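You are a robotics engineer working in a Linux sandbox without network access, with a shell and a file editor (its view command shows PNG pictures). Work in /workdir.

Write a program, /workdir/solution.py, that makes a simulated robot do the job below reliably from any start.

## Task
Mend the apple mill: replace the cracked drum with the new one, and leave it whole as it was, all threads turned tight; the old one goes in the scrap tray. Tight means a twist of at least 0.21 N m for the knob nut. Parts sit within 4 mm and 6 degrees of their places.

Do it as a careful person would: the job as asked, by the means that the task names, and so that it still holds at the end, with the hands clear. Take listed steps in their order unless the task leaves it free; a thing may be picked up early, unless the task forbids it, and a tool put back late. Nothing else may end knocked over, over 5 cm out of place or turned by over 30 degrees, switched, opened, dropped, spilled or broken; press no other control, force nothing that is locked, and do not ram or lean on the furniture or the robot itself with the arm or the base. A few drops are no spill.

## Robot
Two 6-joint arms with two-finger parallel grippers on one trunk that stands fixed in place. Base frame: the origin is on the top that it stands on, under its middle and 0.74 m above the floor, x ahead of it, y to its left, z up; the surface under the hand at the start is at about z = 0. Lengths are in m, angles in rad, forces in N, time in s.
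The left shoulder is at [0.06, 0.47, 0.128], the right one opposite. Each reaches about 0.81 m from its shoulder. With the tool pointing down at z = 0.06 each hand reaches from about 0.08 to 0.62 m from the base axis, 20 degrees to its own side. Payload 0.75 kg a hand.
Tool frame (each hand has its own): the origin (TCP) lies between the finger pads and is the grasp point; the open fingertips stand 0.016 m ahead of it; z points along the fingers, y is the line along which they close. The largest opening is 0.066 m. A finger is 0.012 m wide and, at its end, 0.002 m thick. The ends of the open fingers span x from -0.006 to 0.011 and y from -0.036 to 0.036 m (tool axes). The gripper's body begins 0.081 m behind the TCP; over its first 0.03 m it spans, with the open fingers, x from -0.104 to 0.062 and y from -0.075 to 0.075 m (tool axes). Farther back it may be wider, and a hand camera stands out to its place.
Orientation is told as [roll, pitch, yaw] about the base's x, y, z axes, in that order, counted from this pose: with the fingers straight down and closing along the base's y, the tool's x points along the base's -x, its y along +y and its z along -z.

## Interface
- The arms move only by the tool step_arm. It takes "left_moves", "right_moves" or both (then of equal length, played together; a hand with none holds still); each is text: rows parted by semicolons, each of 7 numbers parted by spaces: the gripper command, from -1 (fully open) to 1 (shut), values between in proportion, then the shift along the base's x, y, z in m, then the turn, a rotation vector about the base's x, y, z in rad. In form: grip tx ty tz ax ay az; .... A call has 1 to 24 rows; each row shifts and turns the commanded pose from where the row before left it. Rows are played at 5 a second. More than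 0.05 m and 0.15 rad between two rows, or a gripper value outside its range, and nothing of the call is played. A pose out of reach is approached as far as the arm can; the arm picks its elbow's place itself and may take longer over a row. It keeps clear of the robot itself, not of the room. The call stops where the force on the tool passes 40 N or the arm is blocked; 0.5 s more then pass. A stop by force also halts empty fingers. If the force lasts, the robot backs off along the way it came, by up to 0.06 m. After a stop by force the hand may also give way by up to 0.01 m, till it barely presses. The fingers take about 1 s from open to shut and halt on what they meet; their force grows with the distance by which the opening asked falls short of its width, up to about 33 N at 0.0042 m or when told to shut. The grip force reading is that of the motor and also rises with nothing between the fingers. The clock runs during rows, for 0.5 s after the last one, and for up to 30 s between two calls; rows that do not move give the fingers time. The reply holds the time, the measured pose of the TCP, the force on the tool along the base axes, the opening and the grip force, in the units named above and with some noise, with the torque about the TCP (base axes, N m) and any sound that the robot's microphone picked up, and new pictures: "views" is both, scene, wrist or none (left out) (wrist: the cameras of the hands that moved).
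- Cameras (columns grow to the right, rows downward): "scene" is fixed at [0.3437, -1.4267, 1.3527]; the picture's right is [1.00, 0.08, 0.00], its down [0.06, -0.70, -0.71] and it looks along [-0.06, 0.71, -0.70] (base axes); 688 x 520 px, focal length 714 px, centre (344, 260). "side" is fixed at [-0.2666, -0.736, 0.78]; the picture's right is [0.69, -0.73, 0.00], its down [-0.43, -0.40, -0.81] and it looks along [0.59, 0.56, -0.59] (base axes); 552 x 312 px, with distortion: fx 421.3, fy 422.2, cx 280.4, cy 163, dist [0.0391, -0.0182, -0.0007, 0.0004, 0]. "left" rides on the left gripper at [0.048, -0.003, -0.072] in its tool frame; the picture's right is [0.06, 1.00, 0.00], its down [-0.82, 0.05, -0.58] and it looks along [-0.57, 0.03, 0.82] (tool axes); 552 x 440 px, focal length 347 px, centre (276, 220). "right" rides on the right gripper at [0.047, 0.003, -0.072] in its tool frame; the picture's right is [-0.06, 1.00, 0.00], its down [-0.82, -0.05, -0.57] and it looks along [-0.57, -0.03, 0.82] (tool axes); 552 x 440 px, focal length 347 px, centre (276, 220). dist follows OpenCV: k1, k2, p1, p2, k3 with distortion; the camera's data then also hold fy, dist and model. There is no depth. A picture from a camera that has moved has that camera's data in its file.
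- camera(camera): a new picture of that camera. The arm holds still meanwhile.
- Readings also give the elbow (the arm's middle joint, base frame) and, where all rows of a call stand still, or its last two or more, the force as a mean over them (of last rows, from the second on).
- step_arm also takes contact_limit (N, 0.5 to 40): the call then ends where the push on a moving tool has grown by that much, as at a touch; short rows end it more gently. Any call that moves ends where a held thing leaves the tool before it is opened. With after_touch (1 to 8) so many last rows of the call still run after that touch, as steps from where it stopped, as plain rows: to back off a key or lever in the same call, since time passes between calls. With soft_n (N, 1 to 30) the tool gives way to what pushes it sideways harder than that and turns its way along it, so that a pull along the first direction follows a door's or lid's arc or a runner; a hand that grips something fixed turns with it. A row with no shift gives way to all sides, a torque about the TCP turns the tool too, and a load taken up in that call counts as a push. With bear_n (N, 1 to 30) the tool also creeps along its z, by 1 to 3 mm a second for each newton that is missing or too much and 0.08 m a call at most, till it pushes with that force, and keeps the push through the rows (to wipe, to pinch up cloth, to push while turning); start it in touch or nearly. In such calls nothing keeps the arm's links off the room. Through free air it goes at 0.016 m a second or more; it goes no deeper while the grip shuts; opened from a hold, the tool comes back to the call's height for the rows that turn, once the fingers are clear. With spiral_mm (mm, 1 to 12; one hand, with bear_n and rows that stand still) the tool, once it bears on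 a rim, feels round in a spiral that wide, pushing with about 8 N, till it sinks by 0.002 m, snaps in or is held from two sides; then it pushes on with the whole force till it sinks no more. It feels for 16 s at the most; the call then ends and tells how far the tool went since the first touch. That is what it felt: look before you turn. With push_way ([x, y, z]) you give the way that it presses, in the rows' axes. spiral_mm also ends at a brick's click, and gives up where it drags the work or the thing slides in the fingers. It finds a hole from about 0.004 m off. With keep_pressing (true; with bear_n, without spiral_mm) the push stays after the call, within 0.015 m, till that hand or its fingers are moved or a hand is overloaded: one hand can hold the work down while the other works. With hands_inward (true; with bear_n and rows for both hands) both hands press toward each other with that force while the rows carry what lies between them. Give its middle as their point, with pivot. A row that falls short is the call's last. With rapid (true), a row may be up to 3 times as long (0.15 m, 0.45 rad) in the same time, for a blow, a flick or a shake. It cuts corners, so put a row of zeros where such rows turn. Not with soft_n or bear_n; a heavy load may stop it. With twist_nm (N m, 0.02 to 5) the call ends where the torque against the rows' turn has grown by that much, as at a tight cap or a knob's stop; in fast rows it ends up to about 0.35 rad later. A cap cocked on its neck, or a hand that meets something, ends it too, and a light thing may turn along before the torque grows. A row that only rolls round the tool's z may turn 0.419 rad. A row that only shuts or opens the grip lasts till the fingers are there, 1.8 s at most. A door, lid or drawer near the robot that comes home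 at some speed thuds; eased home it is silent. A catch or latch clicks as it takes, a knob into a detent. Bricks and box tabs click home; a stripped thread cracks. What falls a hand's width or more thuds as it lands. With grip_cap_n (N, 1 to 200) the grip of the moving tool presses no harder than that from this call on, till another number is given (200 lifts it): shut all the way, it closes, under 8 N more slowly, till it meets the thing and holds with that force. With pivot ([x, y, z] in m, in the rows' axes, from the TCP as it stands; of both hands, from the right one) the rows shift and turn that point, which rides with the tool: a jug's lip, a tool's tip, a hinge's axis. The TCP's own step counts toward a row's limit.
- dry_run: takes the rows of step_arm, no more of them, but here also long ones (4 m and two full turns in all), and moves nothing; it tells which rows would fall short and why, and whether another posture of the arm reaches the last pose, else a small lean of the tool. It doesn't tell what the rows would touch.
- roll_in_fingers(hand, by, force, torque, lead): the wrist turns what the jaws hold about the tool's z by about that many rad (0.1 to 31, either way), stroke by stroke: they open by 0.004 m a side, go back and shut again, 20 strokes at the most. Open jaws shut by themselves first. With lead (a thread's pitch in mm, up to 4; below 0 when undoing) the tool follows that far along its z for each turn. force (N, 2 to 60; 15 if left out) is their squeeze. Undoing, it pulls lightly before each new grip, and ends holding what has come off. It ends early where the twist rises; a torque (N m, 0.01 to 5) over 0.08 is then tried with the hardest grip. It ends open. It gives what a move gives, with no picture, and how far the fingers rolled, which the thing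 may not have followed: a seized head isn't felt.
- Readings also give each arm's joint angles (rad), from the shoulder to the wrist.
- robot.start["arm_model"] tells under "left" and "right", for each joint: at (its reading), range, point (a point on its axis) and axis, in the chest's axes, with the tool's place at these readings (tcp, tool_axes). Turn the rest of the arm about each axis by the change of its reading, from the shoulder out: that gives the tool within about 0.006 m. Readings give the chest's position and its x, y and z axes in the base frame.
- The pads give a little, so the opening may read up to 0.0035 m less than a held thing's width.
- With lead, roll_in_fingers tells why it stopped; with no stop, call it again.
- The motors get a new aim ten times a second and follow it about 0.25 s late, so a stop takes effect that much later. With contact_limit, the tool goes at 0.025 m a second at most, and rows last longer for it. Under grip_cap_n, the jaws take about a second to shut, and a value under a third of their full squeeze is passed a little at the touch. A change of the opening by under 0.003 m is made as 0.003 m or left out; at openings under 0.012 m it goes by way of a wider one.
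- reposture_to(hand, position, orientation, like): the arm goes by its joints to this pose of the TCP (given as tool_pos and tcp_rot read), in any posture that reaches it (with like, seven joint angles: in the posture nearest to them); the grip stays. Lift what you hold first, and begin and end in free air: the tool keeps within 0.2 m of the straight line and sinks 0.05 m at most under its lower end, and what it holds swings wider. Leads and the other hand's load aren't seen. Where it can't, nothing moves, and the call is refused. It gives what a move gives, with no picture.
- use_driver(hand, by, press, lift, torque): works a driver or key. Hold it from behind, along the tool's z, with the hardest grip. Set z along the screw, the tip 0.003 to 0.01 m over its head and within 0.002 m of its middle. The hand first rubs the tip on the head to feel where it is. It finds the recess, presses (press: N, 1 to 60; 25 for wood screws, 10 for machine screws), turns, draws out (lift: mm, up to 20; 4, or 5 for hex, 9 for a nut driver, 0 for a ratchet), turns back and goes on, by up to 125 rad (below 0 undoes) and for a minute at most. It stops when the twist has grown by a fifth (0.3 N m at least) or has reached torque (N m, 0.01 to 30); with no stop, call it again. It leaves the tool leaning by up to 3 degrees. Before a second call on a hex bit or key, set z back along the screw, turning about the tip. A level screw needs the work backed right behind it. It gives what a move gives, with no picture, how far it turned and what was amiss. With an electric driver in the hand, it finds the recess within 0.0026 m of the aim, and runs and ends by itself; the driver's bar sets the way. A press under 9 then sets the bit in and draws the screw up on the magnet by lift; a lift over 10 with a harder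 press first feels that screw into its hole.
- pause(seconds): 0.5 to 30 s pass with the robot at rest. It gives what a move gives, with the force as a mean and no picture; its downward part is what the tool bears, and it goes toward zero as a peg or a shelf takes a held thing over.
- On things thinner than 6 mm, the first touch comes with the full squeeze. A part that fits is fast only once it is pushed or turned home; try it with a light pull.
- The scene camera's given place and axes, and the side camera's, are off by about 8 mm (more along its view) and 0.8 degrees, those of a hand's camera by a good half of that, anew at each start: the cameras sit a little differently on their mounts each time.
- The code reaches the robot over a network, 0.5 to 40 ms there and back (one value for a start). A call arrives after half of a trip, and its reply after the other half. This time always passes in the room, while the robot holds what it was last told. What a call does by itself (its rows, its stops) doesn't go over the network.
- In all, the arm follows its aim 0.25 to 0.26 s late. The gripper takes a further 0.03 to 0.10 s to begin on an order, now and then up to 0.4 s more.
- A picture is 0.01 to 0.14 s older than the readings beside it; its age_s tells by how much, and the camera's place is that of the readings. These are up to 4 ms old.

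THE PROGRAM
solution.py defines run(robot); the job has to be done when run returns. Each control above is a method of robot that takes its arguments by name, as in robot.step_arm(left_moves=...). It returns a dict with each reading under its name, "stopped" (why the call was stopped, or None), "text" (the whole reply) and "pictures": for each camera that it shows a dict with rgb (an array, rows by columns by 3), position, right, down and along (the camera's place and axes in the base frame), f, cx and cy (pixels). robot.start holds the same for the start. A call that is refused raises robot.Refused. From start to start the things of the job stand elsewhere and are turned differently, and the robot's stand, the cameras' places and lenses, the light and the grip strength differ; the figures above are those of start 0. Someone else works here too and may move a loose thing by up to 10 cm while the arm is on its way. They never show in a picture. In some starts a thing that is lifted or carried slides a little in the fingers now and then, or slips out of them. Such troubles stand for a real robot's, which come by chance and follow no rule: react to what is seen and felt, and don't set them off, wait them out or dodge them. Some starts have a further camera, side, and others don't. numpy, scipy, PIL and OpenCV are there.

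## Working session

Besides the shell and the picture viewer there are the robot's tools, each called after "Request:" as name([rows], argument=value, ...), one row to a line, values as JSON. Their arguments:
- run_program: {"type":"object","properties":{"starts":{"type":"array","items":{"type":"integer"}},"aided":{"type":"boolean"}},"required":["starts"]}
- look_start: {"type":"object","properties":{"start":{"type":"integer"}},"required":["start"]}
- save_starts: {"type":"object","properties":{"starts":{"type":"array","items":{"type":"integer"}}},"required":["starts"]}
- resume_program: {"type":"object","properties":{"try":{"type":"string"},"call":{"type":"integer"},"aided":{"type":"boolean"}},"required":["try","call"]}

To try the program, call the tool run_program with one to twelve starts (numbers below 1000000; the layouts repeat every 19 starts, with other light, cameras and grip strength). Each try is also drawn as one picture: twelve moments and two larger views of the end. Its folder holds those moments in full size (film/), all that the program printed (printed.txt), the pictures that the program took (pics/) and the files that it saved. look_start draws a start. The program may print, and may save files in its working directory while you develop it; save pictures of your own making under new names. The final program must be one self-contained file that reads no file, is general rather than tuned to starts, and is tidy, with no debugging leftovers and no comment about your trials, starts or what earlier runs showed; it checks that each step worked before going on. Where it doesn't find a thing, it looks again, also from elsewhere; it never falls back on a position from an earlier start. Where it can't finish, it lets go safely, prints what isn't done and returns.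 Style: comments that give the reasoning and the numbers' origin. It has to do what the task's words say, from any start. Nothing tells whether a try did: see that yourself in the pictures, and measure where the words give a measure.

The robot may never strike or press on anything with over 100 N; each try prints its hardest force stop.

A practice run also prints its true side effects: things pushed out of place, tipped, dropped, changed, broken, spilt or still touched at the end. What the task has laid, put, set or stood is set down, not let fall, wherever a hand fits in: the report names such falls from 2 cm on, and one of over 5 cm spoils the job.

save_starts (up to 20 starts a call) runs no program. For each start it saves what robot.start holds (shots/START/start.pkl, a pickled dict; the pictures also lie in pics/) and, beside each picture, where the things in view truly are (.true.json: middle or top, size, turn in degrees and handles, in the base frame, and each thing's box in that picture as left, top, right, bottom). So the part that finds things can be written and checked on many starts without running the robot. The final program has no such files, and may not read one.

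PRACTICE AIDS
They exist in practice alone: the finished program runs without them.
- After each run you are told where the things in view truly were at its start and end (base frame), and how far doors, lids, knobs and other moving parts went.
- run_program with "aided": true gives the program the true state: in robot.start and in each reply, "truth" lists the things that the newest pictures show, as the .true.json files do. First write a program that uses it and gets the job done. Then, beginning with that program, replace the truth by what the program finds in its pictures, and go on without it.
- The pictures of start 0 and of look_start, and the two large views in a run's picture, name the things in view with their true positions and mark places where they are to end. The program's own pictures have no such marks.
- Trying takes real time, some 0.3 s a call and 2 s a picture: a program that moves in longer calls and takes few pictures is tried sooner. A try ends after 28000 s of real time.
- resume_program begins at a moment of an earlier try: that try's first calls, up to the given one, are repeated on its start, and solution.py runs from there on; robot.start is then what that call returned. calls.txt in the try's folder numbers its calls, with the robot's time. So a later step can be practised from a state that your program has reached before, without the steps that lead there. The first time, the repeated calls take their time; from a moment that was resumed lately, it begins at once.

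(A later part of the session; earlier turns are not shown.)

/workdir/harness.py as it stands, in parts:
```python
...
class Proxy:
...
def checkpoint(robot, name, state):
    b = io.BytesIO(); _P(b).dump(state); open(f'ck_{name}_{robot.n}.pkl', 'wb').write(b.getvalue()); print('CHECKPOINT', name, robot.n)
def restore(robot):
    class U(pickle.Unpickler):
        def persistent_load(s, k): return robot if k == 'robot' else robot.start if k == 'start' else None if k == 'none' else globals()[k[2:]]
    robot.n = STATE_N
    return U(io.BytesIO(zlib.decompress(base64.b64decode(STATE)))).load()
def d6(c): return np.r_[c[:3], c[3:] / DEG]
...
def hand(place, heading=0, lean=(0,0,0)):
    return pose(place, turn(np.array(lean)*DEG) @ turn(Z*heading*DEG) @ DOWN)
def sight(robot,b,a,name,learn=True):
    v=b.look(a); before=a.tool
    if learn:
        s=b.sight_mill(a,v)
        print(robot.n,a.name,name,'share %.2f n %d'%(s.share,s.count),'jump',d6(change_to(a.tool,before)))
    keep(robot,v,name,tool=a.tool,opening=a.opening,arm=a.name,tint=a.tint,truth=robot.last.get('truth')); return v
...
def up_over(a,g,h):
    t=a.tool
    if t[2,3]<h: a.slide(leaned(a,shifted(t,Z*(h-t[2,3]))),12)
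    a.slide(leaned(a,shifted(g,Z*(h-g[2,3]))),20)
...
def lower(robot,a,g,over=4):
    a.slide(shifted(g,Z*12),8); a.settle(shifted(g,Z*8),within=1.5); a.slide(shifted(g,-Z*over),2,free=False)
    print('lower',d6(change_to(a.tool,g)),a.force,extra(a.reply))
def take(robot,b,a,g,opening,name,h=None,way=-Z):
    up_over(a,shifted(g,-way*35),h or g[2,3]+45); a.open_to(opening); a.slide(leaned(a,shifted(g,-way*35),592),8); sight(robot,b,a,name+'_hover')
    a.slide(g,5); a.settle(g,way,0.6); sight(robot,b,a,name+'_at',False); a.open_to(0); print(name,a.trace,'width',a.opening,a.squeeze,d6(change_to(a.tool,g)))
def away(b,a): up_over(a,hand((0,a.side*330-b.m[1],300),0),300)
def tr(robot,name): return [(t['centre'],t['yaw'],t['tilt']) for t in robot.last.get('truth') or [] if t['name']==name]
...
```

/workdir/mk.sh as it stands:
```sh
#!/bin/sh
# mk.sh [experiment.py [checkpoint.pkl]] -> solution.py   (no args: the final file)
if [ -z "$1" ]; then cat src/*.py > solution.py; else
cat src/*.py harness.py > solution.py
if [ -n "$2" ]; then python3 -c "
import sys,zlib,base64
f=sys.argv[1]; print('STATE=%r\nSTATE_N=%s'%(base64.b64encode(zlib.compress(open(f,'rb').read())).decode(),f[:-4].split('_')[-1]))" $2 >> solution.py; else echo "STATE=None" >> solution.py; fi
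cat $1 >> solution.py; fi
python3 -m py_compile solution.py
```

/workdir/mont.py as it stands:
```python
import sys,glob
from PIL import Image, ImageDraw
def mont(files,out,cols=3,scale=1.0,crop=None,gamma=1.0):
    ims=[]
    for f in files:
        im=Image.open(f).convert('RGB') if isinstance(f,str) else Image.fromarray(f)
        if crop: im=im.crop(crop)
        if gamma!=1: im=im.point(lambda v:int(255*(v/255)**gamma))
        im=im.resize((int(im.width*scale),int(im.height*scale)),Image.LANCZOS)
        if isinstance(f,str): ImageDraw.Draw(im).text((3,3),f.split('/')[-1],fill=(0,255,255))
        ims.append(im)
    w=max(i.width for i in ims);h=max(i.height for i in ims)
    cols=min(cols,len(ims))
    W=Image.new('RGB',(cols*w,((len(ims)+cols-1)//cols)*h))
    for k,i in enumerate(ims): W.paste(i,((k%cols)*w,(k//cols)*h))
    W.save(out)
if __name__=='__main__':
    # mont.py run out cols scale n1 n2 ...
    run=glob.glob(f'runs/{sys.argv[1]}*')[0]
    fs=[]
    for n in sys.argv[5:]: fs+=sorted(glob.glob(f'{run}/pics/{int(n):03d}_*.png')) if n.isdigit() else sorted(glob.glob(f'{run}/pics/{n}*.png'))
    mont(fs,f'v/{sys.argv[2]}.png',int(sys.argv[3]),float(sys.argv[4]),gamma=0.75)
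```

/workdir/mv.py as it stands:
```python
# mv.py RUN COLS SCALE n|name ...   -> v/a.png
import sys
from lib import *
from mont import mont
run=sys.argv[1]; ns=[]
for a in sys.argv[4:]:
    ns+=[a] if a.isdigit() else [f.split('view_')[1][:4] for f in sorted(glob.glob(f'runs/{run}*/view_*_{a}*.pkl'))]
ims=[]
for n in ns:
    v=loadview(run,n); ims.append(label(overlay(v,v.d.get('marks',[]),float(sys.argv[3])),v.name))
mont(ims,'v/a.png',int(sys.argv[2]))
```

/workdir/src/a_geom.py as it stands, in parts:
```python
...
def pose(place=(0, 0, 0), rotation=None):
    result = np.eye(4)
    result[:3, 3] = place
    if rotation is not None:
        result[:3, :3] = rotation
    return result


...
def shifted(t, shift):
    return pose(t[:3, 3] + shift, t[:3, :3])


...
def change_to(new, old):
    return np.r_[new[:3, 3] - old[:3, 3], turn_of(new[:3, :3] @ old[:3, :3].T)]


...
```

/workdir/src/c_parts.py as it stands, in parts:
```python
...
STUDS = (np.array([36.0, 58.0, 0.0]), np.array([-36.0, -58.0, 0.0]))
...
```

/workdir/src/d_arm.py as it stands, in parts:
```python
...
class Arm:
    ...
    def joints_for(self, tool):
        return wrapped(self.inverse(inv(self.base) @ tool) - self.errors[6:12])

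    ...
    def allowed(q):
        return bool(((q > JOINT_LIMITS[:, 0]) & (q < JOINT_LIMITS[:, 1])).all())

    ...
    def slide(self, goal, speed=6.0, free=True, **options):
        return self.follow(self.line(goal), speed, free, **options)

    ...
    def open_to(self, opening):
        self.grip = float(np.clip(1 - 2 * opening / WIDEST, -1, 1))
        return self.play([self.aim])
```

View /workdir/v/a.png

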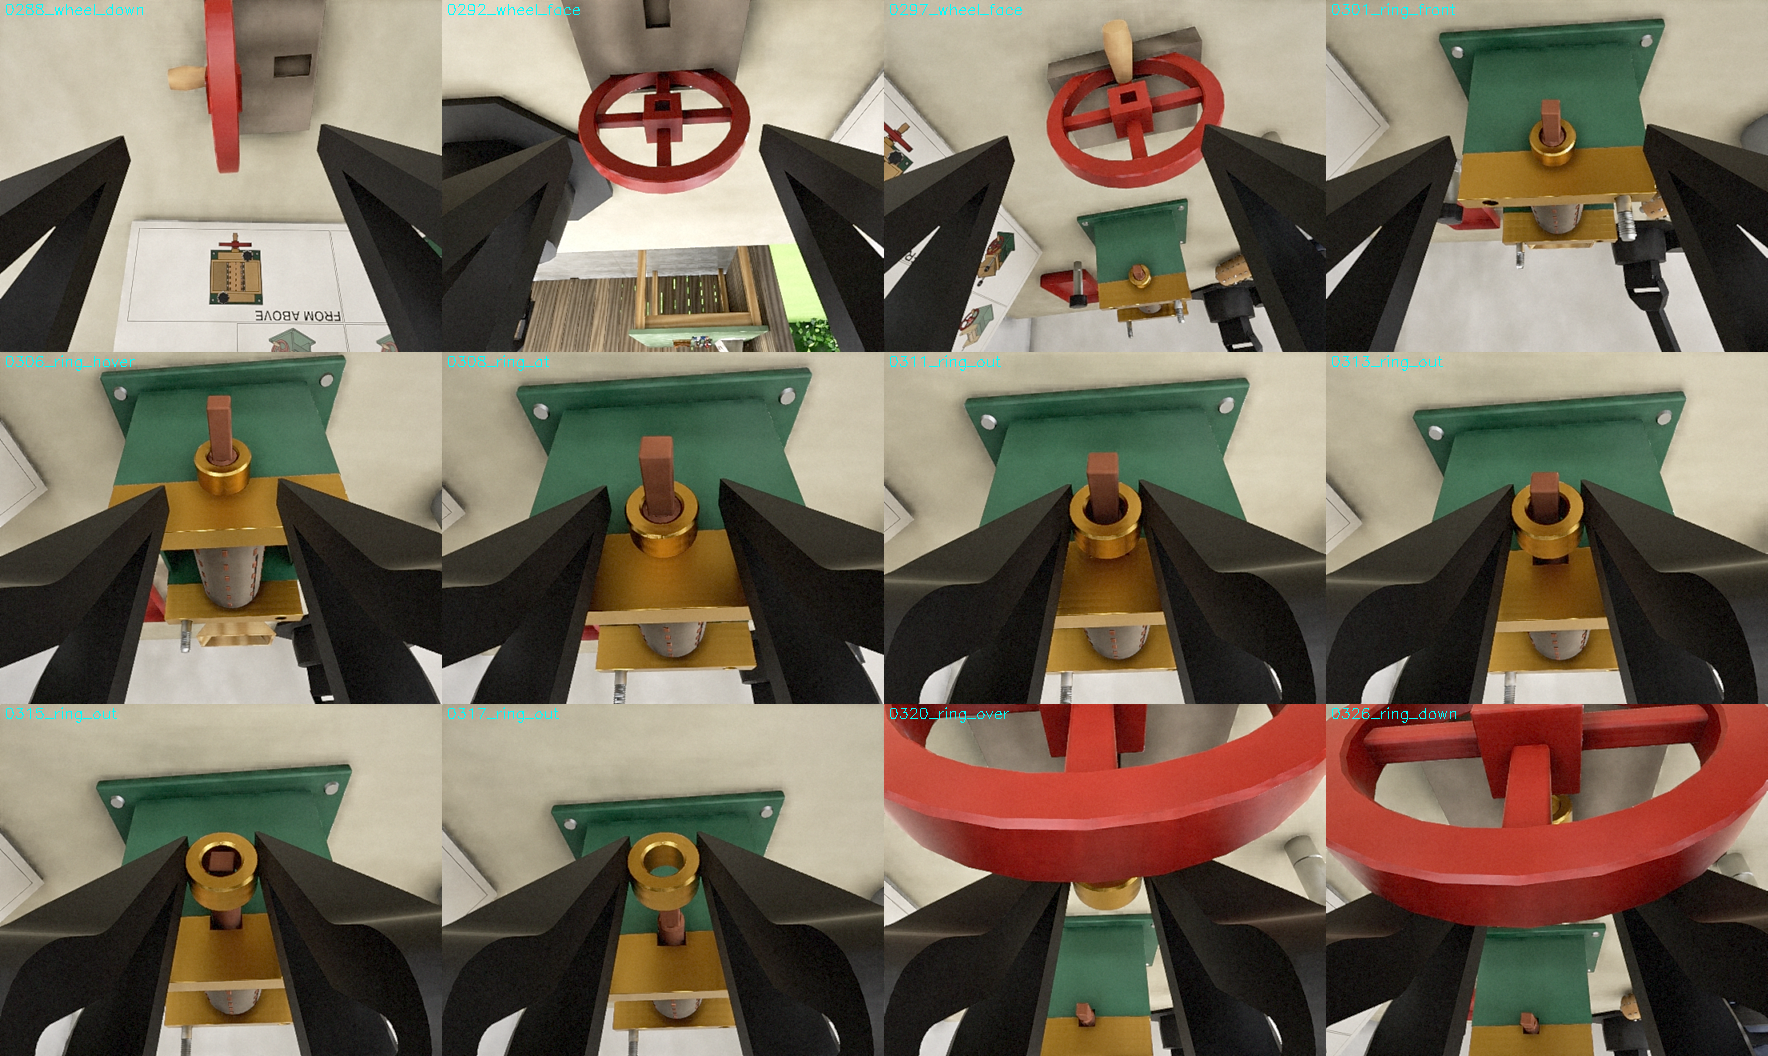

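```bash
cd /workdir
cat > exp4.py <<'E'
def run(robot):
    robot=Proxy(robot); b=restore(robot); L,R=b.arms
    for a,k,spot,h in ((R,1,(-140,-100),0),(L,0,(-30,125),0)):
        if a is L: h=175
        g=hand((0,STUDS[k][1],120),0 if a is R else 180)
        print(a.joints_for(g))
        if not a.allowed(a.joints_for(g)): g=hand((0,STUDS[k][1],120),0)
        take(robot,b,a,g,32,'cap',200)
        b.untouched.remove(b.caps[k])
        for dz in (10,30,58):
            a.slide(shifted(g,Z*dz),3,free=False); print(dz,d6(change_to(a.tool,g)),a.force,a.opening)
        sight(robot,b,a,'cap_up',False); print(tr(robot,'bearing cap'))
        p=pose((*spot,30),g[:3,:3]); up_over(a,p,190); lower(robot,a,p,2); a.open_to(32); a.slide(shifted(p,Z*50),8); a.open_to(66); sight(robot,b,a,'cap_down',False); print(tr(robot,'bearing cap'))
        b.caps[k].pose=pose((*spot,0))
        s=a.side
        for p,h,l in (((20,s*90,165),-s*90,(-s*15,0,0)),((-30,s*50,165),-s*20,(0,0,0))):
            up_over(a,hand(p,h,l),190); a.slide(hand(p,h,l),10); sight(robot,b,a,'open')
        away(b,a)
    checkpoint(robot,'caps',b)
    a=L; g=hand((0,0,99),-90)
    take(robot,b,a,g,66,'old',190)
    for dz in (10,30,60):
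        a.slide(shifted(g,Z*dz),3,free=False); print(dz,d6(change_to(a.tool,g)),a.force,a.opening)
    sight(robot,b,a,'old_up',False); print(tr(robot,'cracked drum'))
    p=hand((175,277,36.5),-90); up_over(a,p,190); sight(robot,b,a,'old_over',False); lower(robot,a,p,2); a.open_to(60); a.slide(shifted(p,Z*60),8); a.open_to(66); sight(robot,b,a,'old_down',False); print(tr(robot,'cracked drum'))
    b.old_drum.pose=pose((175,277,27.5))
    for p,h,l in (((20,90,165),-90,(-15,0,0)),((-30,30,165),-10,(0,0,0)),((20,30,165),-150,(0,0,0))):
        up_over(a,hand(p,h,l),190); a.slide(hand(p,h,l),10); sight(robot,b,a,'empty')
    checkpoint(robot,'empty',b)
    for p,h,l in (((15,250,150),0,(0,0,0)),((15,260,150),-90,(0,0,0)),((0,230,160),-140,(0,0,0)),((175,260,150),0,(0,0,0)),((175,280,150),-90,(0,0,0))):
        up_over(a,hand(p,h,l),190); a.slide(hand(p,h,l),10); sight(robot,b,a,'stand',False)
    for p,h,l in (((-191,204,80),-34,(0,0,0)),((-191,204,70),-124,(0,0,0)),((-181,214,90),-90,(0,0,0))):
        up_over(a,hand(p,h,l),150); a.slide(hand(p,h,l),10); sight(robot,b,a,'new',False)
    print(robot.last['truth'])
E
./mk.sh exp4.py runs/017_start8/ck_ring_326.pkl
```

```text
(no output)
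```

Request:
resume_program(try="017_start8", call=326, aided=true)

```text
start 8: the program crashed; ended at 665 s after 17 calls; force stops 6, the hardest at 44 N; side effects: mill drum old is still touched; mill cap is still touched; picture: runs/018_start8/film.png
truly, at the start (base frame, m): new drum middle [0.064, 0.144, 0.024], turned -124.0 degrees; spacer ring middle [0.255, -0.133, 0.089], turned 90.0 degrees; handwheel middle [0.255, -0.164, 0.09], turned 90.0 degrees; bearing cap middle [0.255, -0.002, 0.104], turned -90.0 degrees; bearing cap middle [0.255, -0.118, 0.104], turned -90.0 degrees; wooden hopper middle [0.255, -0.06, 0.146], turned -90.0 degrees; knob nut middle [0.291, -0.002, 0.166], turned -90.0 degrees; knob nut middle [0.219, -0.118, 0.166], turned -90.0 degrees; cracked drum middle [0.255, -0.077, 0.09], turned -90.0 degrees; scrap tray inside top [0.43, 0.2, 0.004], turned -90.0 degrees; drum stand middle [0.27, 0.19, 0.018], turned -90.0 degrees; leaflet middle [0.495, -0.257, 0.133], turned -95.0 degrees; scrap tray middle [0.43, 0.2, 0.013], turned -90.0 degrees; slotted block middle [0.23, -0.322, 0.009], turned -90.0 degrees
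truly, at the end (base frame, m): new drum middle [0.064, 0.144, 0.024], turned -124.0 degrees; spacer ring middle [0.23, -0.305, 0.027], turned -180.0 degrees; handwheel middle [0.23, -0.37, 0.054], turned 89.0 degrees; bearing cap middle [0.255, -0.002, 0.104], turned -90.0 degrees; bearing cap middle [0.256, -0.118, 0.104], turned -90.0 degrees; wooden hopper middle [0.256, 0.347, 0.028], turned -90.0 degrees; knob nut middle [0.385, 0.05, 0.04], turned 134.0 degrees; knob nut middle [0.103, -0.23, 0.04], turned -4.0 degrees; cracked drum middle [0.255, -0.078, 0.09], turned -90.0 degrees; scrap tray inside top [0.43, 0.2, 0.004], turned -90.0 degrees; slotted block middle [0.23, -0.326, 0.009], turned -90.0 degrees; leaflet middle [0.495, -0.257, 0.133], turned -95.0 degrees; drum stand middle [0.27, 0.19, 0.018], turned -90.0 degrees; scrap tray middle [0.43, 0.2, 0.013], turned -90.0 degrees
mmanded pose is now the measured one
   [338 step_arm] stopped in row 6 (right hand): the force on the tool passed its limit at 44 N (the readings are from after the stop); the commanded pose is now the measured one stops so far: 4, the hardest at 44 N | stopped in row 6 (right hand): the force on the tool passed its limit at 44 N (the readings are from after the stop); the commanded pose is now the measured one
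   [339 step_arm] stopped in row 6 (right hand): the force on the tool passed its limit at 42 N (the readings are from after the stop); the commanded pose is now the measured one stops so far: 5, the hardest at 44 N | stopped in row 6 (right hand): the force on the tool passed its limit at 42 N (the readings are from after the stop); the commanded pose is now the measured one
   [340 step_arm] stopped in row 3 (right hand): the force on the tool passed its limit at 42 N (the readings are from after the stop); the commanded pose is now the measured one stops so far: 6, the hardest at 44 N | stopped in row 3 (right hand): the force on the tool passed its limit at 42 N (the readings are from after the stop); the commanded pose is now the measured one
   [341 step_arm] None stops so far: 6, the hardest at 44 N
   [342 step_arm] None stops so far: 6, the hardest at 44 N
cap ['3.1/8.5/1.4', '3.4/8.2/1.5', '3.3/8.2/1.4', '3.3/8.7/1.4', '3.7/8.7/1.4', '3.9/8.7/1.4', '3.9/8.3/1.4', '4.2/8.8/1.4', '4.3/8.9/1.4'] width 13.899999999999999 29.6 [-0.1  0.4  9.4  0.7 -0.2  0.2]
Traceback (most recent call last):
  File "solution.py", line 935, in run
    a.slide(shifted(g,Z*dz),3,free=False); print(dz,d6(change_to(a.tool,g)),a.force,a.opening)
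    ~~~~~~~^^^^^^^^^^^^^^^^^^^^^^^^^^^^^^
  File "solution.py", line 704, in slide
    return self.follow(self.line(goal), speed, free, **options)
           ~~~~~~~~~~~^^^^^^^^^^^^^^^^^^^^^^^^^^^^^^^^^^^^^^^^^
  File "solution.py", line 687, in follow
    stopped = self.play(aims, **options)
  File "solution.py", line 658, in play
    reply = self.call("step_arm", **{f"{self.name}_moves": "; ".join(rows)}, **options)
  File "solution.py", line 637, in call
    raise Trouble(f"{method} was refused: {refusal}") from None
<run_path>.Trouble: step_arm was refused: row 1 steps farther than a row can; nothing moved
```

```bash
cd /workdir && python3 mv.py 018 5 0.7 cap_at cap_up cap_down open old_at old_up old_down empty new
```

```text
(no output)
```

View /workdir/v/a.png

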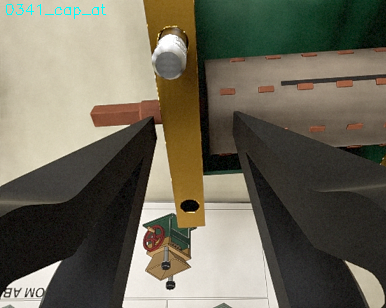

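```bash
cd /workdir && ls && wc -l src/*.py *.py && cat mk.sh
```

```text
__pycache__
ba0.py
dev_arm.py
dev_arm2.py
dev_cal.py
dev_col.py
dev_dims.py
dev_finger.py
dev_id.py
dev_id2.py
dev_model.py
dev_top.py
dims0.pkl
dims1.pkl
exp1.py
exp2.py
exp3.py
exp4.py
exp_fine.py
exp_id.py
harness.py
lib.py
meas.py
mk.sh
mont.py
mv.py
pics
plot.py
runs
shots
solution.py
src
start0
t.py
v
   174 src/a_geom.py
   254 src/b_see.py
    64 src/c_parts.py
   248 src/d_arm.py
    77 src/e_bench.py
    32 ba0.py
    38 dev_arm.py
    41 dev_arm2.py
    16 dev_cal.py
    23 dev_col.py
    41 dev_dims.py
    48 dev_finger.py
    22 dev_id.py
    10 dev_id2.py
    26 dev_model.py
    20 dev_top.py
    35 exp1.py
    13 exp2.py
    14 exp3.py
    34 exp4.py
    19 exp_fine.py
    32 exp_id.py
   105 harness.py
    27 lib.py
    37 meas.py
    22 mont.py
    11 mv.py
    13 plot.py
   958 solution.py
     8 t.py
  2462 total
#!/bin/sh
# mk.sh [experiment.py [checkpoint.pkl]] -> solution.py   (no args: the final file)
if [ -z "$1" ]; then cat src/*.py > solution.py; else
cat src/*.py harness.py > solution.py
if [ -n "$2" ]; then python3 -c "
import sys,zlib,base64
f=sys.argv[1]; print('STATE=%r\nSTATE_N=%s'%(base64.b64encode(zlib.compress(open(f,'rb').read())).decode(),f[:-4].split('_')[-1]))" $2 >> solution.py; else echo "STATE=None" >> solution.py; fi
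cat $1 >> solution.py; fi
python3 -m py_compile solution.py
```

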